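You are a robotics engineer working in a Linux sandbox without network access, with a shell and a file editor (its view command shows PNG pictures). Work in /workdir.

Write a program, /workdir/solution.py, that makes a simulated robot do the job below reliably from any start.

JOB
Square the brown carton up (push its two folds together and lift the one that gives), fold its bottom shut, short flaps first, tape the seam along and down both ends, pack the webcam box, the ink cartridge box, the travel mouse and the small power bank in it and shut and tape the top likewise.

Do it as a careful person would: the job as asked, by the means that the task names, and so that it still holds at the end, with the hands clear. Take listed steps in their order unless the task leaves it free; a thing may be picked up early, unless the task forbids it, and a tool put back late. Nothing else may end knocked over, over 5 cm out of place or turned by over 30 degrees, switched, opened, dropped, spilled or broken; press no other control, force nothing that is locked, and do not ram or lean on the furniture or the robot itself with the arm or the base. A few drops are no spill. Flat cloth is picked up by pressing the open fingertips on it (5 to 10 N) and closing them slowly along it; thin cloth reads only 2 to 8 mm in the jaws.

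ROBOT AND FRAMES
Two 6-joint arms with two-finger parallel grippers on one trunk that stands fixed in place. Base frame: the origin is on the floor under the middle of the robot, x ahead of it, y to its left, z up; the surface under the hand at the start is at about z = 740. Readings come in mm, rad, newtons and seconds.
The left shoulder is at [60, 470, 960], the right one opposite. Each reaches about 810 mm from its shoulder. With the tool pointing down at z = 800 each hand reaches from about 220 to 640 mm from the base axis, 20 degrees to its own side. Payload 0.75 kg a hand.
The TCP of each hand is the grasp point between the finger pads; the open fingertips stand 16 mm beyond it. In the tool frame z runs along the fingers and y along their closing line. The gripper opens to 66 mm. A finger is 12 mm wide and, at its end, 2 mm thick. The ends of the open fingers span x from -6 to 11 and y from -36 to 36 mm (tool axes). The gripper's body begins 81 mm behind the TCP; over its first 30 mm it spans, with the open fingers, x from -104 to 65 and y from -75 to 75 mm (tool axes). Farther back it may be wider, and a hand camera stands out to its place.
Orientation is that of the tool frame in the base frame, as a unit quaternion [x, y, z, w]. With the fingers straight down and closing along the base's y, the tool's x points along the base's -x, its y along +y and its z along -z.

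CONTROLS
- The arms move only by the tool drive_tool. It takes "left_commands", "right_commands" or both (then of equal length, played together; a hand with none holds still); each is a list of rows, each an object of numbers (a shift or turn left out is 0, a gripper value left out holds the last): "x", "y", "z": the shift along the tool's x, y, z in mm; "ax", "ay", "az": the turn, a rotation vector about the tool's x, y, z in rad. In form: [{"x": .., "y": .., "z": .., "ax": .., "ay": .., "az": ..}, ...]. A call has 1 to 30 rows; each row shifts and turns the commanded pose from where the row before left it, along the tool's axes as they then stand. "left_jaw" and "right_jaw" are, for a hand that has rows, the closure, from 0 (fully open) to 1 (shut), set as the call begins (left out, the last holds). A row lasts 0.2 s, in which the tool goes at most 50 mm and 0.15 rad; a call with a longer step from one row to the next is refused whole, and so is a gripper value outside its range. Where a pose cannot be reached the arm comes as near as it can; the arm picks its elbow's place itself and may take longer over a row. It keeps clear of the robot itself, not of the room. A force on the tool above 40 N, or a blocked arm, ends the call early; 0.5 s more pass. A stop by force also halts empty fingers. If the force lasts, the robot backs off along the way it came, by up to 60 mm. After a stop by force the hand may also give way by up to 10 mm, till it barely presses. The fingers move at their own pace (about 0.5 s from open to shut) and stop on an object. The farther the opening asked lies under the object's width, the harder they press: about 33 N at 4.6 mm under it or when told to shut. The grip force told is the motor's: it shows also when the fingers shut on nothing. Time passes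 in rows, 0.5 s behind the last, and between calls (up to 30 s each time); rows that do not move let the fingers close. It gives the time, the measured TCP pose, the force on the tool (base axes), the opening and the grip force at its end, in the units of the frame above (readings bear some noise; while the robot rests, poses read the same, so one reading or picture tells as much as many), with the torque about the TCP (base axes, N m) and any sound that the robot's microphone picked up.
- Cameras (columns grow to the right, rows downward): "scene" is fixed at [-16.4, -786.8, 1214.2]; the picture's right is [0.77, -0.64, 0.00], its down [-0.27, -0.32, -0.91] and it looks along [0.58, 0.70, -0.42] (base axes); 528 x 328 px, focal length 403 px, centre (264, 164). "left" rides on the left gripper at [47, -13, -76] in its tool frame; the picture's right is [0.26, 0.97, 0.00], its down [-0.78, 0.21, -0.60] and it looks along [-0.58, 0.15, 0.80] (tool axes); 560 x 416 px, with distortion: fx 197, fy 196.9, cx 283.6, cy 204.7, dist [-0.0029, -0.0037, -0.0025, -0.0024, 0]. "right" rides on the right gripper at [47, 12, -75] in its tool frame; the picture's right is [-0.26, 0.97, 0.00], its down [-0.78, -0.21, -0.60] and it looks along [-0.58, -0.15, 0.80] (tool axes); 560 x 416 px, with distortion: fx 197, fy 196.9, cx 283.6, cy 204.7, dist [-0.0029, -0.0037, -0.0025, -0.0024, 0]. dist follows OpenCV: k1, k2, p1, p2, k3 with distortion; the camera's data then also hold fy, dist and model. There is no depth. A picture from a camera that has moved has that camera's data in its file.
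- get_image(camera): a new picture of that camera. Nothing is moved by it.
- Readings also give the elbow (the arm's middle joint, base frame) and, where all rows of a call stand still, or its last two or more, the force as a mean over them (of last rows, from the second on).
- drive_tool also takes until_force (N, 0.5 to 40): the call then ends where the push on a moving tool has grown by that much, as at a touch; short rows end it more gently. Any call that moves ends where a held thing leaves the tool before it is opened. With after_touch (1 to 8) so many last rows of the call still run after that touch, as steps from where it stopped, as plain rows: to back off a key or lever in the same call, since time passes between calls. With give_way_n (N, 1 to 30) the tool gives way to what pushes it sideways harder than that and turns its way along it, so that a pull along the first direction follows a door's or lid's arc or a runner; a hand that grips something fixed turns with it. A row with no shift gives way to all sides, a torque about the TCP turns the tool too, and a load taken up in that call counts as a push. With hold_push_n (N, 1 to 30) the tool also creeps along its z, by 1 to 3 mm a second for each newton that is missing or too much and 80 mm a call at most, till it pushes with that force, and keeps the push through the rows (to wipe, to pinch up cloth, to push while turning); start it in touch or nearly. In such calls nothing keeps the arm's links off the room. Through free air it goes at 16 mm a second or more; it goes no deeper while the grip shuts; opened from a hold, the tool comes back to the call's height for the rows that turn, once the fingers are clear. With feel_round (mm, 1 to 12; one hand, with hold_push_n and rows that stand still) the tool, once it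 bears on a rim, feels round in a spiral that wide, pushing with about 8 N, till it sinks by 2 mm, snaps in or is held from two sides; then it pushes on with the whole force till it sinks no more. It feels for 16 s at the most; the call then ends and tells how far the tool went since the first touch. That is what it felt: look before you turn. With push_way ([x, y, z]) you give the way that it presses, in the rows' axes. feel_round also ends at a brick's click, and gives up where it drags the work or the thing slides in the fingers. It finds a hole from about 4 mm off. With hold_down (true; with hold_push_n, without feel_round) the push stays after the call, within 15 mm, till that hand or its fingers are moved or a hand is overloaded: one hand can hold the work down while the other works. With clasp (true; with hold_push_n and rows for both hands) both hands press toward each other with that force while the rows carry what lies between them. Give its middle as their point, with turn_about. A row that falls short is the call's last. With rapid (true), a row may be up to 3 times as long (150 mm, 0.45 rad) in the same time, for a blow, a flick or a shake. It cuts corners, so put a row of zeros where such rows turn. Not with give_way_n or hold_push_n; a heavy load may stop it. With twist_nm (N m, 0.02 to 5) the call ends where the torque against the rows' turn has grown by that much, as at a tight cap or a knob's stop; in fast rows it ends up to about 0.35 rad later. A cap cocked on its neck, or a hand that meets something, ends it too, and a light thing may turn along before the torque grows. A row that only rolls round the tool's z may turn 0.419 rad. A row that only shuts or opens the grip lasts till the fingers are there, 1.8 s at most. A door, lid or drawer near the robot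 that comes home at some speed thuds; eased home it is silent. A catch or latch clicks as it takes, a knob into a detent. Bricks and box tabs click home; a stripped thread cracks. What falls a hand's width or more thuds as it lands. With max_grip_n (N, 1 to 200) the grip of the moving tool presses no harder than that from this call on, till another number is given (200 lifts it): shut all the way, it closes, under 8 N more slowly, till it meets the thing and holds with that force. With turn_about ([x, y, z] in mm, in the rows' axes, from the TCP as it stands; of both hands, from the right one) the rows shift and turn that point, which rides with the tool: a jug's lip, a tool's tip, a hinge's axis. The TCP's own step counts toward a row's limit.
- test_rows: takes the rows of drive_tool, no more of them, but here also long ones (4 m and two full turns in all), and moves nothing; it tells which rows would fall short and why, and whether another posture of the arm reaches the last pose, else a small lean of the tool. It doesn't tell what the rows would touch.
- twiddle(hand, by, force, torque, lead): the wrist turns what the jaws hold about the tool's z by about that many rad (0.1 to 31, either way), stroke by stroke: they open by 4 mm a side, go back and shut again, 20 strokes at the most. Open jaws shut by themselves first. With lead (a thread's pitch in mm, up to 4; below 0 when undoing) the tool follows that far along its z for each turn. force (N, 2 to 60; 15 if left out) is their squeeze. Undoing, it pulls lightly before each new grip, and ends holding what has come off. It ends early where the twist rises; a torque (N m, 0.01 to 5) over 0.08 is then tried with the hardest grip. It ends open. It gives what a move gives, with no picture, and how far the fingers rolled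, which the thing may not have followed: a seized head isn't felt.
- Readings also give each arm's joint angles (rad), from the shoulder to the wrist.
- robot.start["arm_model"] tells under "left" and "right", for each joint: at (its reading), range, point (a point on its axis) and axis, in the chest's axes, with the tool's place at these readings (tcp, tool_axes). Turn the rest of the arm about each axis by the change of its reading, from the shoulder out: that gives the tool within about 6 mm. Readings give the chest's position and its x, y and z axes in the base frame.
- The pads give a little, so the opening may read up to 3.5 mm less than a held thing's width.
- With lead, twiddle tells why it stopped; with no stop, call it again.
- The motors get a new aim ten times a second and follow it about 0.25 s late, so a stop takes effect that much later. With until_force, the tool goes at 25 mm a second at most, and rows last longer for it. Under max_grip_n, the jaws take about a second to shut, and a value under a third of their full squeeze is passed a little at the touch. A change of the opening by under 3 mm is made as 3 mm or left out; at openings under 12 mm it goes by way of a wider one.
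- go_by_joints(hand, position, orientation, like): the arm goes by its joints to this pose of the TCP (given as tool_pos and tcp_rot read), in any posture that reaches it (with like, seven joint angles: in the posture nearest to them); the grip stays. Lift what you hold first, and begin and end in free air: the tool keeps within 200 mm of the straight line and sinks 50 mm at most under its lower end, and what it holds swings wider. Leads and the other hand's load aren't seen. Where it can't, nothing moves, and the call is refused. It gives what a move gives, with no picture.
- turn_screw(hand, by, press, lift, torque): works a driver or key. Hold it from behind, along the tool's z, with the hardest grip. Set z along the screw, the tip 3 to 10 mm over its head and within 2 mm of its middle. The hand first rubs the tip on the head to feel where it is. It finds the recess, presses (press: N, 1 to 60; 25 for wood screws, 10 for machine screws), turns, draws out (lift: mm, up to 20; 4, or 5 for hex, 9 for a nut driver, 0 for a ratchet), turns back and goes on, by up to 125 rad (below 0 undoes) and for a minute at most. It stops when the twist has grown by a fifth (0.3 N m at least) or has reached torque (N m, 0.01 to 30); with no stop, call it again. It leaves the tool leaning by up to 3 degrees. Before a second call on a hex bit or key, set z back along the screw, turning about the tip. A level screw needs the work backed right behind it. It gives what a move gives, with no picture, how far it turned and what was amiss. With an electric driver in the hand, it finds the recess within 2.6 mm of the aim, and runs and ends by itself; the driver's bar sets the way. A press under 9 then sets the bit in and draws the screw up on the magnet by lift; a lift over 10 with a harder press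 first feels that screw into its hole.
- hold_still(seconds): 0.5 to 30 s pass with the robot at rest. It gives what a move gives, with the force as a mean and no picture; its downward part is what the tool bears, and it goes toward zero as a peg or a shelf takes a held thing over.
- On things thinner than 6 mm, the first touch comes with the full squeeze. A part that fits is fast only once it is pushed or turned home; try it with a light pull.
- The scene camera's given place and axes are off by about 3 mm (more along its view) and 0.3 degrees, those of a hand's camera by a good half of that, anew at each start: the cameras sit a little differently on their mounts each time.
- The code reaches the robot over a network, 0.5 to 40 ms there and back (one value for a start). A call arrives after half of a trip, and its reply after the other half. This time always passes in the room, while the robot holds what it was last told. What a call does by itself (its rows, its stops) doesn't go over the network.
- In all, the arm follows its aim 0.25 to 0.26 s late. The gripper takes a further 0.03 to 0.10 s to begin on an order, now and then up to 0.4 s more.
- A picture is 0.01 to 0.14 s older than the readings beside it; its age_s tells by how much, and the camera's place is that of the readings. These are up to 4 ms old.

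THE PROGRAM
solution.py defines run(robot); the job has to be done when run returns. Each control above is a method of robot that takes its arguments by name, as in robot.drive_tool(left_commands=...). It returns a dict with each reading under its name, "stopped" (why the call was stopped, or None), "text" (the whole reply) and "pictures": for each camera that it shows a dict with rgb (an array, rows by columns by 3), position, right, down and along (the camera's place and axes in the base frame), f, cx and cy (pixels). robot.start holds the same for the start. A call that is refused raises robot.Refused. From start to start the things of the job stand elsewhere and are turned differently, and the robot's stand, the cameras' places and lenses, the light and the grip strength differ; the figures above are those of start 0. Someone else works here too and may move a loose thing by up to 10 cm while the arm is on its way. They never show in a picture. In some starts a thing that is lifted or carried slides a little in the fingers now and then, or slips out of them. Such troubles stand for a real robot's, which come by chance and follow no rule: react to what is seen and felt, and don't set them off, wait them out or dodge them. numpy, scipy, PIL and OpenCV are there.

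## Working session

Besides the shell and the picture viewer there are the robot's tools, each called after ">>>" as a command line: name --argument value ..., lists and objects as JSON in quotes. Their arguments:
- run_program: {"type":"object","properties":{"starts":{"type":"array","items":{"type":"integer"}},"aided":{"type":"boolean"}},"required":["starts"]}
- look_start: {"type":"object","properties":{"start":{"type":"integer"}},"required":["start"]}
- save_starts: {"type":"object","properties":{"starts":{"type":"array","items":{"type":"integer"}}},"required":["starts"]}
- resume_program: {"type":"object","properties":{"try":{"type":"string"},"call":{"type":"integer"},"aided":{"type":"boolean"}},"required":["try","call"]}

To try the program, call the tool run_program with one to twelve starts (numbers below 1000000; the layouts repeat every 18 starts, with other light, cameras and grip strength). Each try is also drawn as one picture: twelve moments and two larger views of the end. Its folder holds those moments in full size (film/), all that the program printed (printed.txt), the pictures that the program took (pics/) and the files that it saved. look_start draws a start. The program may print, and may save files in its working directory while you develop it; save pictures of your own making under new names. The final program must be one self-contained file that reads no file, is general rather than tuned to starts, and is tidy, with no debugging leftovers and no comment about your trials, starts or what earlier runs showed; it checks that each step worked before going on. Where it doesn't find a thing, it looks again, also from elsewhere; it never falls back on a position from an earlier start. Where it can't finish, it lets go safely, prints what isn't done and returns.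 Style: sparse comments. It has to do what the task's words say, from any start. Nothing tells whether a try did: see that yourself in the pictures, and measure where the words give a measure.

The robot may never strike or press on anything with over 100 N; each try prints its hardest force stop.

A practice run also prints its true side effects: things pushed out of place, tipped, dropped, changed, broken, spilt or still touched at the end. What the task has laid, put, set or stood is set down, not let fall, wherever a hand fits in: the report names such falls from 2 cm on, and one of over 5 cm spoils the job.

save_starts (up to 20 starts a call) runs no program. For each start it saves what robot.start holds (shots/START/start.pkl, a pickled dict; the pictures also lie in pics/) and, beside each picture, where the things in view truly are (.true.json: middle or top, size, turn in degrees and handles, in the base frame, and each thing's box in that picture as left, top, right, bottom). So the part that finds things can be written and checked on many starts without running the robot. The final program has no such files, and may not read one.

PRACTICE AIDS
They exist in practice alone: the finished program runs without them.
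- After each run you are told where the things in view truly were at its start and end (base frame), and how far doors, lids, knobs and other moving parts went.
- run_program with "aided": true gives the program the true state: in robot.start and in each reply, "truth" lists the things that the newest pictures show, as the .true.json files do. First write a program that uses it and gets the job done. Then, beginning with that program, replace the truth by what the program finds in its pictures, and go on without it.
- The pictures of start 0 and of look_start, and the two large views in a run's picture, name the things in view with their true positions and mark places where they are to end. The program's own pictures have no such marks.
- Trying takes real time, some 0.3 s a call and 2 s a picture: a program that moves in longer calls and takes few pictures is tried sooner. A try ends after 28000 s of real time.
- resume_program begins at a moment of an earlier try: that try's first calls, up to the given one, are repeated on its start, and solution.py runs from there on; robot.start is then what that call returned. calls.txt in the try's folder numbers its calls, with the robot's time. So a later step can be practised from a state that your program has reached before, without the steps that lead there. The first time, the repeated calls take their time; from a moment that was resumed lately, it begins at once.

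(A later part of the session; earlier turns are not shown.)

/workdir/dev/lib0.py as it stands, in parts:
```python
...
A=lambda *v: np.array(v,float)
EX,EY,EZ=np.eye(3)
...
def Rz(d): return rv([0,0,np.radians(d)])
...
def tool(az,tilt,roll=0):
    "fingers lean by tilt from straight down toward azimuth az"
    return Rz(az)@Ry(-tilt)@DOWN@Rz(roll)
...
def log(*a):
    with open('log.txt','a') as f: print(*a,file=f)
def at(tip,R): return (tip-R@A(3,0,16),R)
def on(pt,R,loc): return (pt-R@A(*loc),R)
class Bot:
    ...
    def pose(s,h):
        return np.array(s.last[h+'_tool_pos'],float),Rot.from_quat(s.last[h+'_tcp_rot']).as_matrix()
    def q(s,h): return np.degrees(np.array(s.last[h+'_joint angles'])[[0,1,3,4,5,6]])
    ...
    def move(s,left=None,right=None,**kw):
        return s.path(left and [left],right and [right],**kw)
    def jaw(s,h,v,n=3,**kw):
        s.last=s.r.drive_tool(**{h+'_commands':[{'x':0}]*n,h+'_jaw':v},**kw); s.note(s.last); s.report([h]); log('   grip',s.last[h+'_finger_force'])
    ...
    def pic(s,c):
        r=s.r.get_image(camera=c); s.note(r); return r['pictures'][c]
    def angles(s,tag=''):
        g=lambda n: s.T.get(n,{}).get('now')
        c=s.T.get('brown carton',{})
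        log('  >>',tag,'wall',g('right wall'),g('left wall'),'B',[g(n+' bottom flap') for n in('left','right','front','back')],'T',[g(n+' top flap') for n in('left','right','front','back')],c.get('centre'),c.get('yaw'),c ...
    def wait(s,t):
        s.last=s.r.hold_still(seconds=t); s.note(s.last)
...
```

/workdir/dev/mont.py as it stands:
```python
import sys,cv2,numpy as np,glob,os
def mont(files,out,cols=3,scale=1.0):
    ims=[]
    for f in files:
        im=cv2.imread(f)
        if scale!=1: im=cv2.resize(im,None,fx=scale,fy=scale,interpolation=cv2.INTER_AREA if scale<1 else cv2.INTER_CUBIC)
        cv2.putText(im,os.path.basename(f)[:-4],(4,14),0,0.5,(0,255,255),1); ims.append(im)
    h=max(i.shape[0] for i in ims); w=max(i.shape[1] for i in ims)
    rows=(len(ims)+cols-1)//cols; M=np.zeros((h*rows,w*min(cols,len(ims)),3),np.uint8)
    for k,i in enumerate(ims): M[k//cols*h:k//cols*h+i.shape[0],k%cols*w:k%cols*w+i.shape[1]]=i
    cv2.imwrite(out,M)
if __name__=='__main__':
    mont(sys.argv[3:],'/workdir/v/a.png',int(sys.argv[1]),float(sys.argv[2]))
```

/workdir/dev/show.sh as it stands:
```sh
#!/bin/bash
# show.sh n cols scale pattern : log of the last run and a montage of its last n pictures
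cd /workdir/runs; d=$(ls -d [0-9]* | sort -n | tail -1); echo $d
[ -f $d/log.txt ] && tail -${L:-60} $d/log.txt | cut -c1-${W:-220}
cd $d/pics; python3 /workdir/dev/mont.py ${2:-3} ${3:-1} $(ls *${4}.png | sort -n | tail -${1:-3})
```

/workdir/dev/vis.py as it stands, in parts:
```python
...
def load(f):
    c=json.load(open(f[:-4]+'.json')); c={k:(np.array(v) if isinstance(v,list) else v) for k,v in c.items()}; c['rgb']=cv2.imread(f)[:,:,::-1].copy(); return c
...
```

View /workdir/start0/pics/000_scene.png

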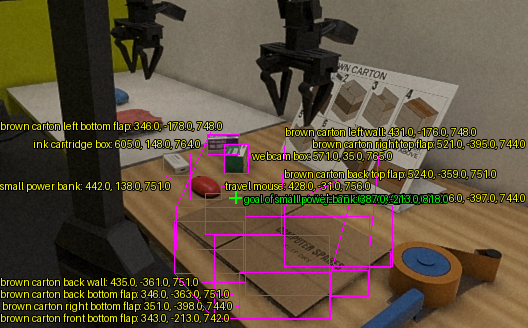

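```bash
cd /workdir; python3 -c "
import json
for t in json.load(open('shots/17/pics/000_scene.true.json'))['things']: print(t)
" | cut -c1-700; cat runs/005_start17/printed.txt | tail -30 | cut -c1-400; ls runs/005_start17 runs/005_start17/pics
```

```text
{'name': 'brown carton', 'centre': [430.0, -156.0, 742.0], 'size': [220.0, 101.0, 4.0], 'yaw': -78.0, 'tilt': 0, 'foot_top_z': [740.0, 743.0]}
{'name': 'webcam box', 'centre': [330.0, 61.0, 765.0], 'size': [85.0, 52.0, 50.0], 'yaw': -174.0, 'tilt': 0, 'foot_top_z': [740.0, 790.0], 'box': [189, 165, 232, 197]}
{'name': 'brown carton inside', 'top': [386.0, -165.0, 818.0], 'size': [208.0, 138.0], 'yaw': -78.0}
{'name': 'ink cartridge box', 'centre': [507.0, 255.0, 764.0], 'size': [90.0, 36.0, 48.0], 'yaw': 125.0, 'tilt': 0, 'foot_top_z': [740.0, 788.0], 'box': [243, 142, 276, 166]}
{'name': 'travel mouse', 'centre': [452.0, 78.0, 756.0], 'size': [55.0, 94.0, 33.0], 'yaw': -115.0, 'tilt': 0, 'foot_top_z': [740.0, 773.0], 'box': [240, 169, 279, 187]}
{'name': 'small power bank', 'centre': [588.0, 127.0, 751.0], 'size': [98.0, 44.0, 23.0], 'yaw': 7.0, 'tilt': 0, 'foot_top_z': [740.0, 763.0], 'box': [284, 160, 324, 176]}
{'name': 'brown carton left wall', 'centre': [422.0, -122.0, 748.0], 'moves': 'turns', 'axis': [-0.98, -0.21, 0.0], 'pivot': [438.0, -195.0, 749.0], 'now': 2.0, 'shut_open': [90.0, 0.0], 'box': [238, 197, 315, 229]}
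{'name': 'brown carton left bottom flap', 'centre': [339.0, -139.0, 748.0], 'handles': [[315.0, -169.0, 749.0]], 'moves': 'turns', 'axis': [0.21, -0.98, 0.03], 'pivot': [377.0, -132.0, 748.0], 'now': 0.0, 'shut_open': [90.0, 0.0], 'box': [203, 205, 273, 239]}
{'name': 'brown carton back bottom flap', 'centre': [374.0, -321.0, 751.0], 'handles': [[352.0, -362.0, 751.0]], 'moves': 'turns', 'axis': [0.21, -0.98, 0.0], 'pivot': [411.0, -313.0, 751.0], 'now': 0.0, 'shut_open': [90.0, 0.0], 'box': [234, 230, 352, 304]}
{'name': 'brown carton front bottom flap', 'centre': [343.0, -175.0, 742.0], 'handles': [[306.0, -146.0, 742.0]], 'moves': 'turns', 'axis': [-0.21, 0.98, 0.0], 'pivot': [380.0, -167.0, 742.0], 'now': 0.0, 'shut_open': [90.0, 0.0], 'box': [201, 214, 257, 262]}
{'name': 'brown carton back wall', 'centre': [461.0, -303.0, 751.0], 'moves': 'turns', 'axis': [-0.98, -0.21, 0.0], 'pivot': [484.0, -410.0, 749.0], 'now': 178.0, 'shut_open': [90.0, 0.0], 'box': [271, 218, 407, 289]}
{'name': 'brown carton left top flap', 'centre': [505.0, -104.0, 748.0], 'handles': [[535.0, -98.0, 748.0]], 'moves': 'turns', 'axis': [-0.21, 0.98, -0.03], 'pivot': [468.0, -112.0, 748.0], 'now': 0.0, 'shut_open': [90.0, 0.0], 'box': [277, 191, 347, 218]}
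{'name': 'brown carton right bottom flap', 'centre': [385.0, -355.0, 744.0], 'handles': [[351.0, -337.0, 744.0]], 'moves': 'turns', 'axis': [-0.21, 0.98, -0.03], 'pivot': [422.0, -347.0, 744.0], 'now': -0.0, 'shut_open': [90.0, 0.0], 'box': [256, 261, 354, 306]}
{'name': 'brown carton right wall', 'centre': [468.0, -337.0, 744.0], 'moves': 'turns', 'axis': [-0.98, -0.21, 0.0], 'pivot': [453.0, -264.0, 743.0], 'now': 2.0, 'shut_open': [90.0, 0.0], 'box': [354, 272, 405, 291]}
{'name': 'brown carton front top flap', 'centre': [517.0, -138.0, 742.0], 'handles': [[546.0, -131.0, 742.0]], 'moves': 'turns', 'axis': [0.21, -0.98, 0.0], 'pivot': [479.0, -146.0, 742.0], 'now': 0.0, 'shut_open': [90.0, 0.0]}
{'name': 'brown carton back top flap', 'centre': [548.0, -284.0, 751.0], 'handles': [[577.0, -278.0, 751.0]], 'moves': 'turns', 'axis': [-0.21, 0.98, 0.0], 'pivot': [510.0, -292.0, 751.0], 'now': 0.0, 'shut_open': [90.0, 0.0], 'box': [320, 210, 440, 269]}
runs/005_start17:
calls.txt
film
film.png
log.txt
pics
printed.txt
solution.py

runs/005_start17/pics:
019_scene.json
019_scene.png
026_scene.json
026_scene.png
029_scene.json
029_scene.png
036_scene.json
036_scene.png
```

View /workdir/runs/005_start17/film.png

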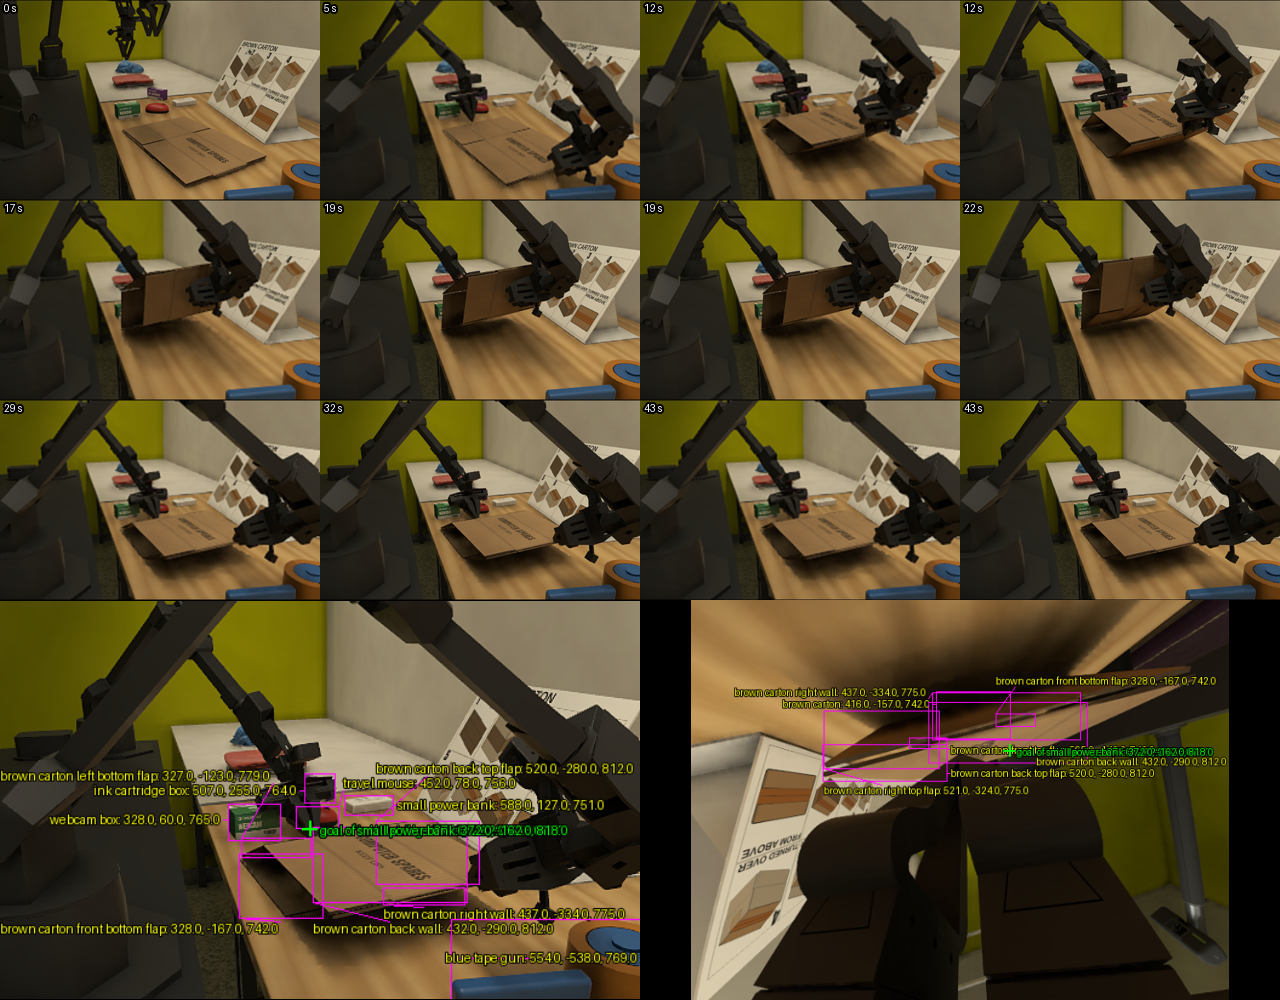

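```bash
cd /workdir; sed -n '/^def run/,$p' runs/004_start17/solution.py; sed -n '/^def run/,$p' runs/005_start17/solution.py; cat runs/004_start17/log.txt | cut -c1-220; cat runs/005_start17/log.txt | cut -c1-220
```

```text
def run(robot):
    b=Bot(robot)
    c=b.T['brown carton']; C=A(*c['centre'][:2],740); yaw=c['yaw']; e=Rz(yaw)@EX
    L=C-110*e; H=C+110*e
    RL=tool(yaw,30); RR=tool(yaw+180,40,0)
    b.move(left=at(L-20*e+60*EZ,RL),right=at(H+175*e+60*EZ,RR),left_jaw=1,right_jaw=1)
    b.move(left=at(L-14*e+2*EZ,RL),right=at(H+170*e+2*EZ,RR),step=15)
    b.pic('left');b.pic('right');b.pic('scene')
    b.move(left=at(L-2*e+0*EZ,RL),right=at(H+143*e+0*EZ,RR),step=8); b.angles()
    b.pic('left');b.pic('right');b.pic('scene')
    for a in (5,12,25,45):
        b.move(right=at(H+138*(e*np.cos(np.radians(a))+EZ*np.sin(np.radians(a))),RR),step=10); b.angles(a)
    b.pic('left');b.pic('right');b.pic('scene')
def run(robot):
    b=Bot(robot)
    C=A(430,-156,740); yaw=-78; e=Rz(yaw)@EX
    L=C-110*e; H=C+110*e
    RL=tool(yaw,30); RR=tool(yaw+180,40,0)
    arc=lambda a,r: H+r*(e*np.cos(np.radians(a))+EZ*np.sin(np.radians(a)))
    b.cmd={'left':at(L-2*e,RL),'right':at(arc(45,138),RR)}
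    b.wait(1);b.angles('wait')
    b.move(right=at(arc(60,140),RR),step=10); b.angles(60)
    RL=tool(yaw,47);RR=tool(yaw+180,60)
    b.move(left=at(L-2*e,RL),right=at(arc(75,140),RR),step=10); b.angles(75)
    b.move(right=at(arc(90,135),RR),step=10); b.angles(90)
    b.wait(1);b.angles('wait');b.pic('scene')
    b.move(right=at(arc(105,130),RR),step=10); b.angles(105)
    b.wait(1);b.angles('wait');b.pic('scene')
    for a in (80,60,40):
        b.move(right=at(arc(a,135),RR),step=10); b.angles(a)
    b.move(right=at(arc(30,190),RR),step=10); b.angles('off')
    b.wait(3);b.angles('wait');b.pic('scene')
    b.wait(10);b.angles('wait')
  >> wait wall 37.9 37.9 B [0.0, -0.0, 0.2, None] T [0.0, -0.0, -0.0, 0.0] [424.0, -153.0, 743.0] -81.0 1
r t 14.6 cmd [ 469.1 -339.9  875.4] err [ 11.9 -22.6   2.8] [-0.  -1.4 -2.6] F [9.7, -9.4, 5.3] op 0.0 q [  -3   27   97   42   70 -122]
  >> 60 wall 52.9 52.9 B [0.0, -0.0, 0.2, None] T [0.0, -0.0, -0.0, 0.0] [424.0, -153.0, 743.0] -81.0 1
l t 16.1 cmd [404.7 -37.  753.1] err [21.  10.5  7.9] [-0.2 -0.6  1.6] F [-1.7, 12.8, 12.3] op 0.0 q [  47   50   84   84   21 -105]
r t 16.1 cmd [ 463.  -311.1  885.8] err [ 13.4 -10.5  16.2] [ 1.3 -1.9 -2.3] F [3.1, -5.7, 13.2] op 0.0 q [  -3   31   97   60   81 -131]
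  >> 75 wall 74.5 74.5 B [0.0, -0.0, 0.2, None] T [0.0, -0.0, 0.0, 0.0] [424.0, -152.0, 745.0] -81.0 2
r t 17.5 cmd [ 455.4 -275.7  885.6] err [ 3.7 -2.2  3.8] [ 0.4 -1.  -0.2] F [2.1, -1.3, 2.6] op 0.0 q [   3   31  100   62   77 -131]
  >> 90 wall 49.1 49.1 B [0.0, -0.0, 0.2, 0.0] T [0.0, -0.0, 0.1, 0.0] [419.0, -146.0, 790.0] -83.0 23
  >> wait wall 40.6 40.6 B [0.0, -0.0, 0.2, 0.0] T [0.0, -0.0, 0.1, 0.0] [419.0, -145.0, 793.0] -83.0 25
r t 20.4 cmd [ 448.4 -242.8  876.2] err [  9.9 -10.3   6.8] [ 0.4 -1.2 -1.5] F [0.8, -6.8, 6.5] op 0.0 q [   6   32  101   65   73 -131]
  >> 105 wall 37.4 37.4 B [0.0, -0.0, 0.2, 0.0] T [0.0, -0.0, 0.1, 0.0] [416.0, -139.0, 804.0] -84.0 31
  >> wait wall 37.4 37.4 B [0.0, -0.0, 0.2, 0.0] T [0.0, -0.0, 0.1, 0.0] [416.0, -139.0, 804.0] -84.0 31
r t 23.7 cmd [ 460.3 -298.6  883.5] err [-1.1  1.8  1.5] [ 0.5  0.3 -0.5] F [-10.4, 1.1, 2.4] op 0.0 q [   0   32  100   61   78 -131]
  >> 80 wall 37.3 37.3 B [0.0, -0.0, 0.2, 0.0] T [0.0, -0.0, 0.1, 0.0] [418.0, -148.0, 786.0] -84.0 21
r t 25.3 cmd [ 469.5 -341.7  867.5] err [-2.3  4.1  1.1] [ 0.6  0.3 -0.4] F [-9.4, 1.2, 2.5] op 0.0 q [  -5   36   97   58   81 -134]
  >> 60 wall 37.3 37.3 B [0.0, -0.0, 0.2, 0.0] T [0.0, -0.0, 0.1, 0.0] [417.0, -154.0, 769.0] -84.0 12
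r t 26.8 cmd [ 476.9 -376.8  837.4] err [-0.7  4.7  2.4] [ 0.7  0.3 -0.5] F [-10.4, 2.0, 3.0] op 0.0 q [  -9   41   93   55   83 -138]
  >> 40 wall 37.3 37.3 B [0.0, -0.0, 0.2, 0.0] T [0.0, -0.0, 0.1, 0.0] [416.0, -157.0, 750.0] -84.0 4
r t 28.8 cmd [ 489.7 -436.6  845.6] err [-0.2  4.7  2. ] [ 1.  -0.2  0. ] F [-10.8, 4.3, 2.4] op 0.0 q [ -16   44   85   51   90 -137]
  >> off wall 26.4 26.4 B [0.0, -0.0, 0.7, 0.0] T [0.0, -0.0, 0.1, 0.0] [416.0, -157.0, 742.0] -83.0 0
  >> wait wall 26.4 26.4 B [0.0, -0.0, 0.7, 0.0] T [0.0, -0.0, 0.1, 0.0] [416.0, -157.0, 742.0] -83.0 0
  >> wait wall 26.4 26.4 B [0.0, -0.0, 0.7, 0.0] T [0.0, -0.0, 0.1, 0.0] [416.0, -157.0, 742.0] -83.0 0cat: runs/004_start17/log.txt: No such file or directory
```

```bash
cd /workdir; head -20 runs/010_start17/calls.txt | cut -c1-200; head -30 runs/010_start17/log.txt | cut -c1-200
```

```text
1 1.4 s drive_tool
2 3.1 s drive_tool
3 5.0 s drive_tool
4 9.0 s drive_tool
5 10.3 s drive_tool
6 11.5 s drive_tool
7 13.4 s drive_tool
8 15.2 s drive_tool
9 16.9 s drive_tool
10 20.7 s drive_tool
11 22.0 s drive_tool
12 23.2 s drive_tool
13 26.7 s drive_tool
14 28.3 s drive_tool
15 29.8 s drive_tool
16 31.2 s drive_tool
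17 32.7 s drive_tool
18 33.9 s drive_tool
19 36.3 s drive_tool
20 37.4 s drive_tool
l t 5.0 cmd [330.  61. 765.] err [ 3.6 -2.9  5.1] [-0.3 -0.5 -0.2] F [-1.2, 2.2, 4.6] op 51.3 q [56 43 82  0 55 62]
   grip 12.3
l t 10.3 cmd [300. 260. 767.] err [ 2.9 -4.9  3.6] [-0.9 -0.7 -0.2] F [1.7, -1.3, 1.0] op 65.9 q [ 41  20 127   1  32  21]
   grip 0.0
l t 16.9 cmd [452.  78. 760.] err [ 3.2 -0.7  4.8] [-0.5 -0.2  0.4] F [0.8, 0.6, 2.8] op 54.3 q [45 55 58  0 66 20]
   grip 13.4
l t 22.0 cmd [410. 260. 762.] err [ 1.2 -6.5  5.7] [-0.8 -0.3 -0.1] F [-0.6, -0.9, 3.3] op 65.9 q [ 31  31 106   1  43 -29]
   grip 0.1
VARIANT 42 40 0
5 -4 2.0 [431.0, -161.0, 742.0] 0 FL [-6.9, 12.3, 10.6] FR [2.7, -11.5, 9.1]
15 -2 2.0 [431.0, -162.0, 742.0] 0 FL [-12.1, 18.5, 15.4] FR [10.0, -13.3, 2.8]
22 15 2.0 [431.0, -162.0, 743.0] 1 FL [-15.1, 24.3, 19.2] FR [9.5, -14.0, -6.7]
l t 33.9 cmd [407.5 -50.3 749.9] err [13.4  8.7 11.8] [-0.2 -0.2  0.7] F [2.6, -2.3, 0.1] op 10.0 q [ 49  52  78  58  22 -78]
r t 33.9 cmd [ 479.6 -389.2  786. ] err [ 11.4 -41.4  -5.2] [-0.9 -1.1 -4.8] F [-5.2, 0.6, 3.3] op 0.0 q [ -11   41   94   41   65 -133]
   !! ['stops so far: 1, the hardest at 40 N', 'stopped in row 4 (left hand): the force on the tool passed its limit at 40 N (the readings are from after the stop); the commanded pose is now the measu
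30 25 2.2 [430.0, -164.0, 747.0] 3 FL [2.6, -2.3, 0.1] FR [-5.2, 0.6, 3.3]
38 30 2.2 [434.0, -163.0, 747.0] 3 FL [-12.0, 25.1, 18.1] FR [11.1, -20.3, -4.7]
46 30 9.7 [434.0, -164.0, 742.0] 0 FL [-16.1, 28.8, 21.4] FR [12.2, -22.9, -3.1]
  >>  wall 2.0 2.0 B [0.0, -0.0, 0.0, 0.0] T [0.0, -0.0, 0.1, 0.0] [430.0, -156.0, 742.0] -80.0 0
VARIANT 42 15 0
5 -4 2.0 [430.0, -158.0, 742.0] 0 FL [-7.4, 12.4, 10.0] FR [6.3, -7.6, 4.3]
15 -2 2.0 [431.0, -161.0, 742.0] 0 FL [-9.9, 14.9, 12.2] FR [7.2, -11.0, 3.2]
22 15 2.0 [430.0, -161.0, 745.0] 2 FL [-14.2, 21.5, 16.3] FR [9.2, -12.3, -5.7]
30 25 2.0 [431.0, -162.0, 748.0] 3 FL [-17.0, 26.6, 20.2] FR [8.0, -15.1, -5.1]
l t 51.2 cmd [411.7 -52.2 749.9] err [ 6.3 10.7 11.6] [-0.3 -0.1  0.1] F [3.3, -3.4, -0.3] op 0.0 q [ 49  52  77  59  24 -81]
r t 51.2 cmd [ 468.6 -375.1  790.8] err [  9.8 -49.6  -9.4] [-1.6 -0.3 -3.5] F [-3.1, -0.9, 2.1] op 0.0 q [   0   32  103   18   49 -109]
   !! ['stops so far: 2, the hardest at 40 N', 'stopped in row 2 (left hand): the force on the tool passed its limit at 40 N (the readings are from after the stop); the commanded pose is now the measu
38 30 2.0 [432.0, -163.0, 748.0] 3 FL [3.3, -3.4, -0.3] FR [-3.1, -0.9, 2.1]
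l t 53.4 cmd [412.2 -54.9 749.9] err [10.3 11.9 11.8] [-0.3 -0.3  0.4] F [2.5, -2.2, 0.4] op 0.0 q [ 48  52  76  58  24 -80]
r t 53.4 cmd [ 467.2 -367.2  790.8] err [ 11.  -59.7  -7.6] [-2.  -0.6 -4.7] F [-2.0, -1.1, 2.1] op 0.0 q [   0   31  103   17   48 -107]
```

```bash
cd /workdir; cat > dev/e1.py <<'EOF'
def run(robot):
    b=Bot(robot);b.quiet=True
    b.pic('scene')
    for tl,rl,tr in ((35,90,45),(30,0,45),(20,0,45),(35,90,35),(35,90,52),(28,90,45)):
        c=b.T['brown carton']; C=A(*c['centre'][:2],740); yaw=c['yaw']; e=Rz(yaw)@EX
        L=C-110*e; H=C+110*e+3*EZ
        RL=tool(yaw,tl,rl); RR=tool(yaw+180,tr)
        RT=(9,0,16);LT=(3,0,16) if rl else RT
        b.move(left=on(L-25*e+60*EZ,RL,LT),right=on(H+180*e+60*EZ,RR,RT),left_jaw=1,right_jaw=1)
        b.move(left=on(L-20*e-6*EZ,RL,LT),right=on(H+175*e-8*EZ,RR,RT),step=15)
        log('VARIANT',tl,rl,tr)
        for ov,up in ((5,-7),(16,-5),(20,15),(24,30),(28,45),(32,60)):
            b.move(left=on(L+(ov/3-4)*e-6*EZ,RL,LT),right=on(H+(158-ov)*e+up*EZ,RR,RT),step=8,rest=2)
            w=b.T['right wall']['now'];log(ov,up,w,b.T['brown carton']['centre'],b.T['brown carton']['tilt'],'FL',b.last['left_force'],'FR',b.last['right_force'])
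            if w>5: break
        b.move(left=on(L-15*e-3*EZ,RL,LT),right=on(H+175*e,RR,RT),step=12)
        b.move(left=on(L-25*e+60*EZ,RL,LT),right=on(H+180*e+60*EZ,RR,RT));b.wait(1);b.angles()
EOF
cat dev/lib0.py dev/e1.py > solution.py
```

```text
(no output)
```

>>> resume_program --try "010_start17" --call 12 --aided true

```text
start 17: the program ran to its end; ended at 123 s after 67 calls; force stops 0; side effects: none; picture: runs/011_start17/film.png
truly, at the start (base frame, mm): brown carton middle [430.0, -156.0, 742.0], turned -78.0 degrees; webcam box middle [330.0, 61.0, 765.0], turned -174.0 degrees; brown carton inside top [386.0, -165.0, 818.0], turned -78.0 degrees; ink cartridge box middle [507.0, 255.0, 764.0], turned 125.0 degrees; travel mouse middle [452.0, 78.0, 756.0], turned -115.0 degrees; small power bank middle [588.0, 127.0, 751.0], turned 7.0 degrees; brown carton left wall middle [422.0, -122.0, 748.0], turned to 2.0 degrees (shut 90.0, open 0.0); brown carton left bottom flap middle [339.0, -139.0, 748.0], turned to 0.0 degrees (shut 90.0, open 0.0); brown carton back bottom flap middle [374.0, -321.0, 751.0], turned to 0.0 degrees (shut 90.0, open 0.0); brown carton front bottom flap middle [343.0, -175.0, 742.0], turned to 0.0 degrees (shut 90.0, open 0.0); brown carton back wall middle [461.0, -303.0, 751.0], turned to 178.0 degrees (shut 90.0, open 0.0); brown carton left top flap middle [505.0, -104.0, 748.0], turned to 0.0 degrees (shut 90.0, open 0.0); brown carton right bottom flap middle [385.0, -355.0, 744.0], turned to -0.0 degrees (shut 90.0, open 0.0); brown carton right wall middle [468.0, -337.0, 744.0], turned to 2.0 degrees (shut 90.0, open 0.0); brown carton front top flap middle [517.0, -138.0, 742.0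], turned to 0.0 degrees (shut 90.0, open 0.0); brown carton back top flap middle [548.0, -284.0, 751.0], turned to 0.0 degrees (shut 90.0, open 0.0)
truly, at the end (base frame, mm): brown carton middle [430.0, -178.0, 742.0], turned -87.0 degrees; webcam box middle [300.0, 255.0, 765.0], turned 158.0 degrees; brown carton inside top [385.0, -180.0, 818.0], turned -87.0 degrees; ink cartridge box middle [507.0, 255.0, 764.0], turned 125.0 degrees; travel mouse middle [409.0, 256.0, 757.0], turned -150.0 degrees; small power bank middle [588.0, 127.0, 751.0], turned 7.0 degrees; brown carton left wall middle [428.0, -143.0, 748.0], turned to 2.0 degrees (shut 90.0, open 0.0); brown carton right wall middle [438.0, -363.0, 744.0], turned to 2.0 degrees (shut 90.0, open 0.0); brown carton right top flap middle [523.0, -359.0, 744.0], turned to -0.1 degrees (shut 90.0, open 0.0); brown carton left bottom flap middle [343.0, -147.0, 748.0], turned to 0.0 degrees (shut 90.0, open 0.0); brown carton back wall middle [437.0, -328.0, 751.0], turned to 178.0 degrees (shut 90.0, open 0.0); brown carton left top flap middle [513.0, -139.0, 748.0], turned to 0.0 degrees (shut 90.0, open 0.0); brown carton right bottom flap middle [353.0, -367.0, 744.0], turned to -0.1 degrees (shut 90.0, open 0.0); blue tape gun middle [582.0, -467.0, 769.0], turned 11.0 degrees; brown carton back top flap middle [525.0, -324.0, 751.0], turned to 0.2 degrees (shut 90.0, open 0.0); brown carton front bottom flap middle [341.0, -182.0, 742.0], turned to 0.0 degrees (shut 90.0, open 0.0)
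truly, parts that move: brown carton left wall turns from 90 (shut) to 0 (open) degrees: 2 at the start, 2 to 2 on the way, 2 at the end; brown carton left bottom flap turns from 90 (shut) to 0 (open) degrees: 0 at the start, 0 to 0 on the way, 0 at the end; brown carton back bottom flap turns from 90 (shut) to 0 (open) degrees: 0 at the start, 0 to 0.1 on the way, 0.1 at the end; brown carton front bottom flap turns from 90 (shut) to 0 (open) degrees: 0 at the start, 0 to 0 on the way, 0 at the end; brown carton back wall turns from 90 (shut) to 0 (open) degrees: 178 at the start, 178 to 178 on the way, 178 at the end; brown carton left top flap turns from 90 (shut) to 0 (open) degrees: 0 at the start, 0 to 0 on the way, 0 at the end; brown carton right bottom flap turns from 90 (shut) to 0 (open) degrees: -0 at the start, -0.1 to -0 on the way, -0.1 at the end; brown carton right wall turns from 90 (shut) to 0 (open) degrees: 2 at the start, 2 to 2 on the way, 2 at the end
```

```bash
cd /workdir; L=80 W=160 dev/show.sh 1
```

```text
011_start17
VARIANT 35 90 45
5 -7 2.0 [430.0, -156.0, 742.0] 0 FL [-7.0, 10.7, 5.6] FR [-1.1, -7.9, 19.3]
16 -5 2.0 [430.0, -156.0, 742.0] 0 FL [-7.9, 11.4, 4.6] FR [6.2, -6.9, 15.8]
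20 15 2.0 [430.0, -155.0, 742.0] 0 FL [-9.1, 15.5, 6.4] FR [10.9, -7.3, -3.3]
24 30 2.0 [430.0, -158.0, 742.0] 0 FL [-6.9, 10.5, 4.5] FR [8.2, -1.7, -6.7]
28 45 2.0 [430.0, -159.0, 742.0] 0 FL [-7.4, 10.7, 5.2] FR [9.9, -1.7, -6.8]
32 60 2.0 [431.0, -161.0, 742.0] 0 FL [-7.7, 11.8, 5.8] FR [9.6, -2.3, -6.6]
  >>  wall 2.0 2.0 B [0.0, -0.0, 0.0, 0.0] T [0.0, -0.0, 0.0, 0.0] [431.0, -161.0, 742.0] -80.0 0
VARIANT 30 0 45
5 -7 2.0 [432.0, -164.0, 742.0] 0 FL [-8.6, 11.8, 3.6] FR [2.6, -8.6, 19.9]
16 -5 2.0 [432.0, -165.0, 742.0] 0 FL [-11.2, 16.7, 6.7] FR [9.3, -8.1, 15.7]
20 15 2.0 [433.0, -167.0, 742.0] 0 FL [-8.0, 11.7, 5.3] FR [9.5, -2.5, -0.2]
24 30 2.0 [432.0, -168.0, 742.0] 0 FL [-7.8, 11.4, 5.2] FR [8.5, -1.7, -6.2]
28 45 2.0 [433.0, -171.0, 742.0] 0 FL [-8.5, 13.3, 5.3] FR [8.9, -1.9, -7.8]
32 60 2.0 [433.0, -172.0, 742.0] 0 FL [-7.8, 13.5, 4.9] FR [8.2, -1.3, -6.1]
  >>  wall 2.0 2.0 B [0.0, -0.0, 0.0, 0.0] T [0.0, 0.0, 0.0, 0.0] [432.0, -173.0, 742.0] -81.0 0
VARIANT 20 0 45
5 -7 2.0 [433.0, -177.0, 742.0] 0 FL [-11.8, 16.5, 3.4] FR [5.3, -5.4, 19.2]
16 -5 2.0 [434.0, -178.0, 742.0] 0 FL [-14.1, 20.7, 5.8] FR [8.3, -10.2, 13.6]
20 15 2.0 [433.0, -181.0, 742.0] 0 FL [-11.7, 17.5, 3.6] FR [7.8, -3.1, -0.5]
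24 30 2.0 [434.0, -182.0, 742.0] 0 FL [-12.1, 19.0, 4.1] FR [8.8, -2.3, -7.9]
28 45 2.0 [434.0, -183.0, 742.0] 0 FL [-11.2, 18.7, 4.3] FR [9.1, -1.2, -6.6]
32 60 2.0 [434.0, -185.0, 742.0] 0 FL [-2.1, 4.7, 2.0] FR [9.5, -2.4, -5.5]
  >>  wall 2.0 2.0 B [0.0, -0.0, 0.0, 0.0] T [0.0, 0.0, 0.0, 0.0] [434.0, -186.0, 742.0] -83.0 0
VARIANT 35 90 35
5 -7 2.0 [433.0, -179.0, 742.0] 0 FL [-10.2, 14.2, 6.6] FR [3.6, -3.6, 7.3]
16 -5 2.0 [435.0, -180.0, 742.0] 0 FL [-11.6, 17.3, 8.5] FR [10.4, -8.4, 3.0]
20 15 2.0 [434.0, -180.0, 744.0] 1 FL [-12.6, 18.7, 8.3] FR [9.3, -8.8, -7.7]
24 30 2.0 [435.0, -180.0, 749.0] 4 FL [-12.8, 20.4, 9.0] FR [8.1, -11.1, -5.9]
28 45 2.0 [435.0, -180.0, 753.0] 6 FL [-13.5, 20.9, 10.0] FR [7.3, -11.2, -4.9]
32 60 2.0 [436.0, -180.0, 758.0] 8 FL [-13.0, 21.4, 10.6] FR [8.0, -11.6, -3.5]
  >>  wall 2.0 2.0 B [0.0, -0.1, 0.0, 0.0] T [0.0, -0.1, -0.0, 0.1] [435.0, -178.0, 742.0] -85.0 0
VARIANT 35 90 52
5 -7 2.0 [435.0, -178.0, 742.0] 0 FL [-8.5, 12.1, 3.9] FR [0.8, -10.7, 28.0]
16 -5 2.0 [435.0, -178.0, 742.0] 0 FL [-8.5, 12.2, 5.5] FR [6.8, -9.5, 21.9]
20 15 2.0 [435.0, -178.0, 742.0] 0 FL [-10.0, 13.0, 5.7] FR [8.3, -4.9, 0.8]
24 30 2.0 [435.0, -178.0, 742.0] 0 FL [-8.9, 12.5, 4.9] FR [8.3, -3.1, -7.5]
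28 45 2.0 [435.0, -179.0, 742.0] 0 FL [-10.2, 13.7, 6.5] FR [8.0, -2.5, -7.6]
32 60 2.0 [434.0, -180.0, 742.0] 0 FL [-10.5, 14.4, 7.1] FR [8.6, -3.1, -6.6]
  >>  wall 2.0 2.0 B [0.0, -0.1, 0.0, 0.1] T [0.0, -0.1, -0.0, 0.2] [432.0, -178.0, 742.0] -85.0 0
VARIANT 28 90 45
5 -7 2.0 [431.0, -177.0, 742.0] 0 FL [-10.6, 14.5, 5.7] FR [1.6, -8.3, 19.1]
16 -5 2.0 [431.0, -176.0, 742.0] 0 FL [-10.0, 13.3, 5.0] FR [5.1, -6.8, 15.2]
20 15 2.0 [430.0, -174.0, 742.0] 0 FL [-9.7, 14.9, 5.8] FR [7.2, -2.9, -2.4]
24 30 2.0 [430.0, -176.0, 742.0] 0 FL [-10.0, 16.0, 5.5] FR [7.6, -1.9, -5.8]
28 45 2.0 [430.0, -178.0, 742.0] 0 FL [-10.6, 14.8, 4.9] FR [8.2, -2.4, -6.3]
32 60 2.0 [430.0, -179.0, 742.0] 0 FL [-10.1, 16.2, 6.2] FR [7.9, -2.1, -5.9]
  >>  wall 2.0 2.0 B [0.0, -0.1, 0.0, 0.1] T [0.0, -0.1, 0.0, 0.2] [430.0, -178.0, 742.0] -87.0 0
```

View /workdir/runs/011_start17/film.png

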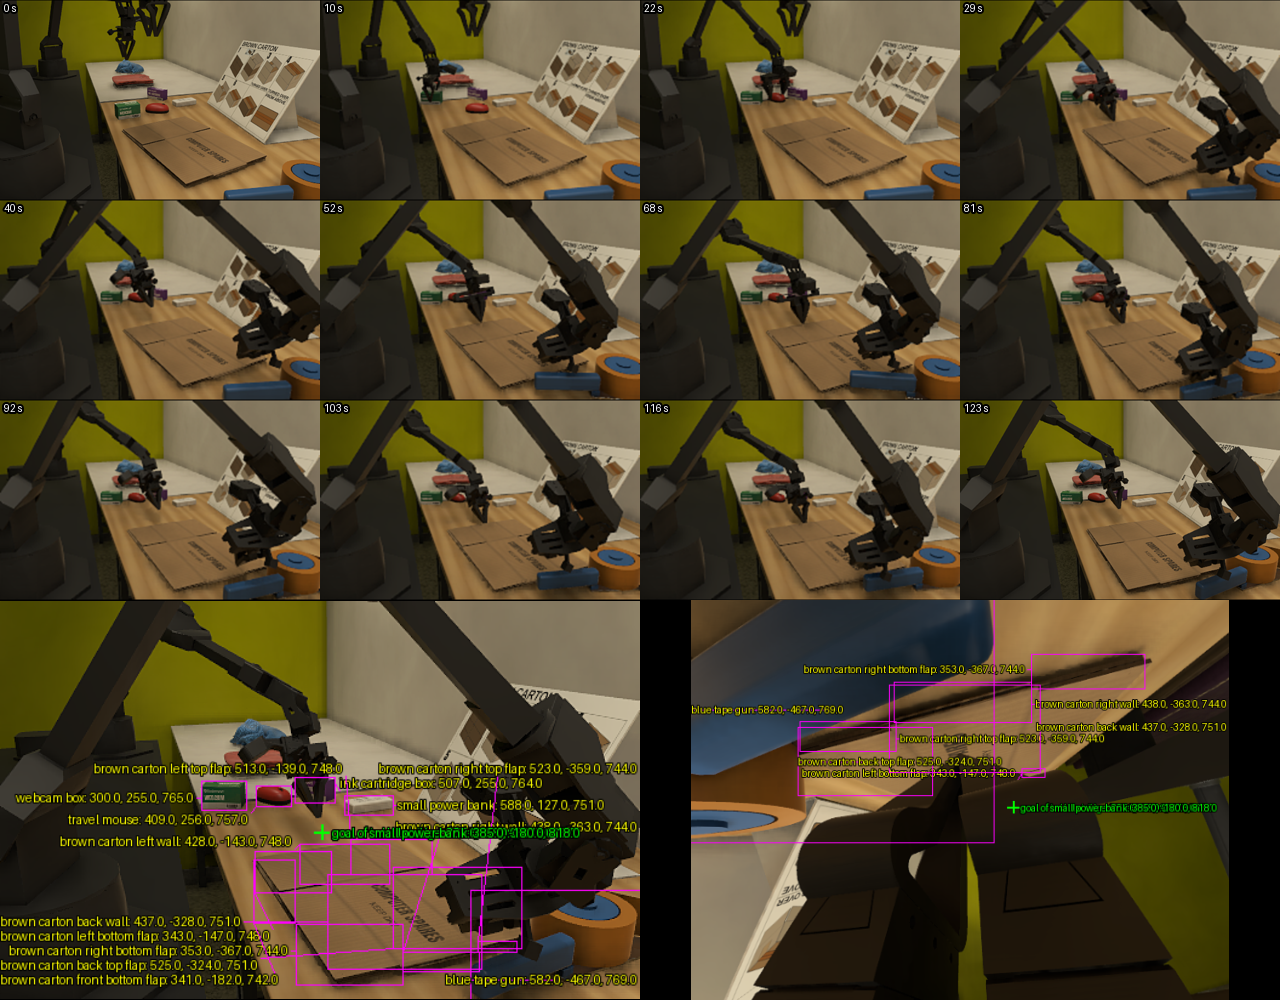

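```bash
cd /workdir; cat runs/011_start17/printed.txt | tail -5 | cut -c1-300; grep -h "tape gun" shots/17/pics/*.true.json | head -0; python3 -c "
import json,glob
for f in glob.glob('shots/17/pics/*.true.json'):
  for t in json.load(open(f))['things']:
    if 'gun' in t['name']: print(f,t)
"; ls runs/011_start17/film
```

```text
00_0s.png
01_10s.png
02_22s.png
03_29s.png
04_40s.png
05_52s.png
06_68s.png
07_81s.png
08_92s.png
09_103s.png
10_116s.png
11_123s.png
```

```bash
cd /workdir; python3 -c "
import cv2,numpy as np
ims=[]
for f in ['03_29s','04_40s']:
    im=cv2.imread('runs/011_start17/film/'+f+'.png');print(im.shape)
    h,w=im.shape[:2]
    c=im[int(h*.35):,int(w*.55):]
    c=(255*(c/255.)**0.55).astype(np.uint8)
    ims.append(cv2.resize(c,None,fx=2.6*528/w,fy=2.6*528/w,interpolation=cv2.INTER_CUBIC))
cv2.imwrite('v/a.png',np.hstack(ims))"
```

```text
(400, 640, 3)
(400, 640, 3)
```

View /workdir/v/a.png

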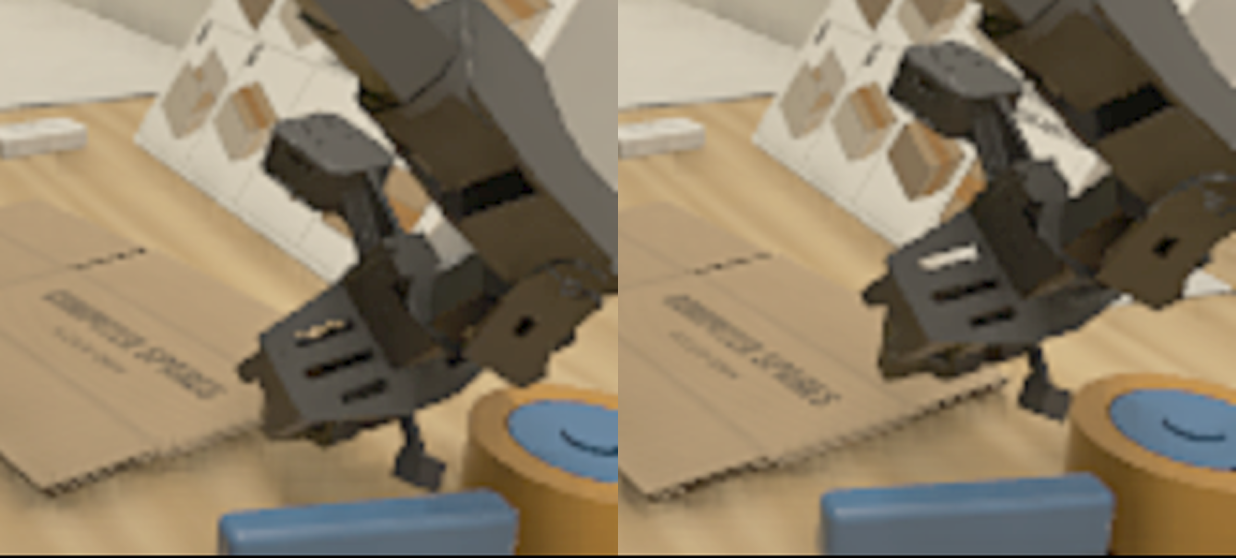

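```bash
cd /workdir; cat > dev/e1.py <<'EOF'
def run(robot):
    b=Bot(robot);b.quiet=True
    b.move(right=(A(400,-350,950),tool(0,0)))
    P=A(380,60,740)
    b.jaw('left',1)
    for roll,tilts in ((0,(0,10,20,30,38,45,52,60,68)),(90,(0,10,20,30,38,45)),(180,(15,25,32,40))):
        for t in tilts:
            R=tool(-60,t,roll)
            if roll==180 and t==15: b.move(left=at(P+80*EZ,tool(-60,0,90)));b.move(left=at(P+80*EZ,tool(-60,0,170)))
            if roll==180: R=tool(-60,t,170)
            b.move(left=at(P+50*EZ,R));b.move(left=at(P+14*EZ,R),step=12,rest=1)
            p0,R0=b.pose('left');f0=b.last['left_force']
            b.move(left=at(P-8*EZ,R),step=8,rest=1)
            p,Rm=b.pose('left')
            n=Rm.T@(-EZ)
            log(roll,t,'n',n*100,'h %.1f'%(p[2]-740),'model %.1f'%max(n@A(x,y,16) for x in(-3,9) for y in (-2,2)),'F',b.last['left_force'],f0,'q',b.q('left'))
            b.move(left=at(P+50*EZ,R))
EOF
cat dev/lib0.py dev/e1.py > solution.py
```

```text
(no output)
```

>>> resume_program --try "010_start17" --call 12

```text
start 17: the program ran to its end; ended at 122 s after 80 calls; force stops 0; side effects: none; picture: runs/012_start17/film.png
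truly, at the start (base frame, mm): brown carton middle [430.0, -156.0, 742.0], turned -78.0 degrees; webcam box middle [330.0, 61.0, 765.0], turned -174.0 degrees; brown carton inside top [386.0, -165.0, 818.0], turned -78.0 degrees; ink cartridge box middle [507.0, 255.0, 764.0], turned 125.0 degrees; travel mouse middle [452.0, 78.0, 756.0], turned -115.0 degrees; small power bank middle [588.0, 127.0, 751.0], turned 7.0 degrees; brown carton left wall middle [422.0, -122.0, 748.0], turned to 2.0 degrees (shut 90.0, open 0.0); brown carton left bottom flap middle [339.0, -139.0, 748.0], turned to 0.0 degrees (shut 90.0, open 0.0); brown carton back bottom flap middle [374.0, -321.0, 751.0], turned to 0.0 degrees (shut 90.0, open 0.0); brown carton front bottom flap middle [343.0, -175.0, 742.0], turned to 0.0 degrees (shut 90.0, open 0.0); brown carton back wall middle [461.0, -303.0, 751.0], turned to 178.0 degrees (shut 90.0, open 0.0); brown carton left top flap middle [505.0, -104.0, 748.0], turned to 0.0 degrees (shut 90.0, open 0.0); brown carton right bottom flap middle [385.0, -355.0, 744.0], turned to -0.0 degrees (shut 90.0, open 0.0); brown carton right wall middle [468.0, -337.0, 744.0], turned to 2.0 degrees (shut 90.0, open 0.0); brown carton front top flap middle [517.0, -138.0, 742.0], turned to 0.0 degrees (shut 90.0, open 0.0); brown carton back top flap middle [548.0, -284.0, 751.0], turned to 0.0 degrees (shut 90.0, open 0.0)
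truly, at the end (base frame, mm): brown carton middle [430.0, -156.0, 742.0], turned -78.0 degrees; webcam box middle [300.0, 255.0, 765.0], turned 158.0 degrees; brown carton inside top [386.0, -165.0, 818.0], turned -78.0 degrees; ink cartridge box middle [507.0, 255.0, 764.0], turned 125.0 degrees; travel mouse middle [409.0, 256.0, 757.0], turned -150.0 degrees; small power bank middle [588.0, 127.0, 751.0], turned 7.0 degrees; brown carton back bottom flap middle [374.0, -321.0, 751.0], turned to 0.0 degrees (shut 90.0, open 0.0); brown carton left wall middle [422.0, -122.0, 748.0], turned to 2.0 degrees (shut 90.0, open 0.0); brown carton right bottom flap middle [385.0, -355.0, 744.0], turned to -0.0 degrees (shut 90.0, open 0.0); brown carton back wall middle [461.0, -303.0, 751.0], turned to 178.0 degrees (shut 90.0, open 0.0); brown carton right wall middle [468.0, -337.0, 744.0], turned to 2.0 degrees (shut 90.0, open 0.0); brown carton left bottom flap middle [339.0, -139.0, 748.0], turned to 0.0 degrees (shut 90.0, open 0.0); brown carton left top flap middle [505.0, -104.0, 748.0], turned to 0.0 degrees (shut 90.0, open 0.0); brown carton front bottom flap middle [343.0, -175.0, 742.0], turned to 0.0 degrees (shut 90.0, open 0.0); brown carton back top flap middle [548.0, -284.0, 751.0], turned to 0.0 degrees (shut 90.0, open 0.0); brown carton right top flap middle [551.0, -319.0, 744.0], turned to -0.0 degrees (shut 90.0, open 0.0)
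truly, parts that move: brown carton left wall turns from 90 (shut) to 0 (open) degrees: 2 at the start, 2 to 2 on the way, 2 at the end; brown carton left bottom flap turns from 90 (shut) to 0 (open) degrees: 0 at the start, 0 to 0 on the way, 0 at the end; brown carton back bottom flap turns from 90 (shut) to 0 (open) degrees: 0 at the start, 0 to 0 on the way, 0 at the end; brown carton front bottom flap turns from 90 (shut) to 0 (open) degrees: 0 at the start, 0 to 0 on the way, 0 at the end; brown carton back wall turns from 90 (shut) to 0 (open) degrees: 178 at the start, 178 to 178 on the way, 178 at the end; brown carton left top flap turns from 90 (shut) to 0 (open) degrees: 0 at the start, 0 to 0 on the way, 0 at the end; brown carton right bottom flap turns from 90 (shut) to 0 (open) degrees: -0 at the start, -0 to -0 on the way, -0 at the end; brown carton right wall turns from 90 (shut) to 0 (open) degrees: 2 at the start, 2 to 2 on the way, 2 at the end
```

```bash
cd /workdir; L=80 W=190 dev/show.sh 1 2>/dev/null
```

```text
012_start17
l t 26.3 cmd [405.3 256.9 838.7] err [1.2 0.  1.7] [ 0.  -0.2 -0. ] F [3.4, -2.8, -4.4] op 0.0 q [ 31  22 104   1  55 -29]
   grip 16.8
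0 0 n [  1.4  -2.  100. ] h 18.7 model 16.2 F [-4.4, 5.3, 3.9] [-0.6, 2.2, 2.2] q [51.8 49.1 71.7 -1.1 58.4 -7.9]
0 10 n [18.5 -2.2 98.2] h 19.3 model 17.4 F [-4.9, 4.9, 2.5] [0.5, -1.8, 3.3] q [51.3 43.2 84.3  0.6 41.8 -9.4]
0 20 n [35.9 -1.9 93.3] h 20.4 model 18.2 F [-1.4, 1.0, 4.0] [-0.4, -2.6, 3.7] q [ 50.6  39.1  95.    5.4  25.  -14. ]
0 30 n [51.3 -1.5 85.8] h 19.4 model 18.4 F [-3.3, 2.3, 5.3] [-1.2, 0.3, 4.0] q [ 49.6  37.  104.   29.    9.8 -38.3]
0 38 n [60.3 -2.4 79.7] h 20.3 model 18.2 F [-3.8, 3.5, 7.3] [-0.2, -0.6, 2.3] q [  49.1   36.4  108.9  109.1    6.  -118.9]
0 45 n [62.3 -2.5 78.1] h 20.6 model 18.2 F [0.0, 0.0, 5.1] [-0.3, -0.9, 1.4] q [  48.9   36.   110.9  131.2    7.7 -141.2]
0 52 n [63.9 -2.2 76.9] h 21.5 model 18.1 F [0.3, -1.6, 4.2] [-0.1, -0.9, 2.1] q [  48.6   35.4  112.8  139.3    9.8 -149.5]
0 60 n [64.9 -2.4 76.1] h 22.6 model 18.1 F [0.5, -1.5, 4.1] [0.0, -1.5, 2.7] q [  48.5   34.5  115.   145.8   11.5 -156.1]
0 68 n [66.3 -2.  74.8] h 27.0 model 18.0 F [-0.3, -2.6, 4.1] [0.5, -1.6, 3.8] q [  48.    33.3  117.4  148.8   13.8 -159.3]
90 0 n [-0.3 38.1 92.4] h 16.8 model 15.6 F [11.1, -13.4, 1.8] [14.6, -17.2, -5.8] q [ 51.5  64.5  43.8  -0.1  94.2 -90. ]
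90 10 n [-0.1 21.6 97.6] h 17.3 model 16.1 F [9.8, -10.2, 0.6] [11.4, -13.6, -5.5] q [ 51.5  54.1  62.8  -0.2  75.6 -90.1]
90 20 n [ 0.   4.2 99.9] h 21.4 model 16.1 F [2.8, -4.6, 0.9] [7.1, -8.5, -2.2] q [ 51.5  46.1  77.1   0.   59.2 -90.4]
90 30 n [  0.  -14.1  99. ] h 25.9 model 16.1 F [0.6, -1.6, 3.8] [1.6, -4.5, 1.8] q [ 51.5  39.6  89.6   0.   42.7 -90.6]
90 38 n [  0.  -28.1  96. ] h 25.2 model 15.9 F [0.9, -1.7, 4.1] [1.5, -0.5, 4.2] q [ 51.6  36.5  97.7   0.2  29.5 -90.8]
90 45 n [  0.6 -39.6  91.8] h 24.8 model 15.5 F [1.1, -2.1, 4.4] [-0.4, -0.9, 3.3] q [ 51.5  34.4 104.3   1.3  18.  -91.6]
180 15 n [ 5.7  1.  99.8] h 20.6 model 16.5 F [1.8, -2.8, 3.7] [4.8, -6.2, -1.0] q [  51.6   47.3   74.9   -0.1   61.1 -170.5]
180 25 n [-11.2  -1.9  99.4] h 20.2 model 16.3 F [1.0, -1.8, 3.2] [2.1, -1.0, 3.2] q [  51.6   41.4   87.2    0.1   44.9 -170.6]
180 32 n [-23.   -4.4  97.2] h 19.9 model 16.3 F [0.0, -2.0, 3.5] [-0.5, -1.4, 3.5] q [  51.5   38.1   95.     0.7   33.2 -171.1]
180 40 n [-36.1  -6.   93.1] h 19.3 model 16.1 F [0.9, -1.7, 3.5] [0.8, -1.8, 3.1] q [  51.5   35.7  102.4    0.6   20.3 -171.4]
```

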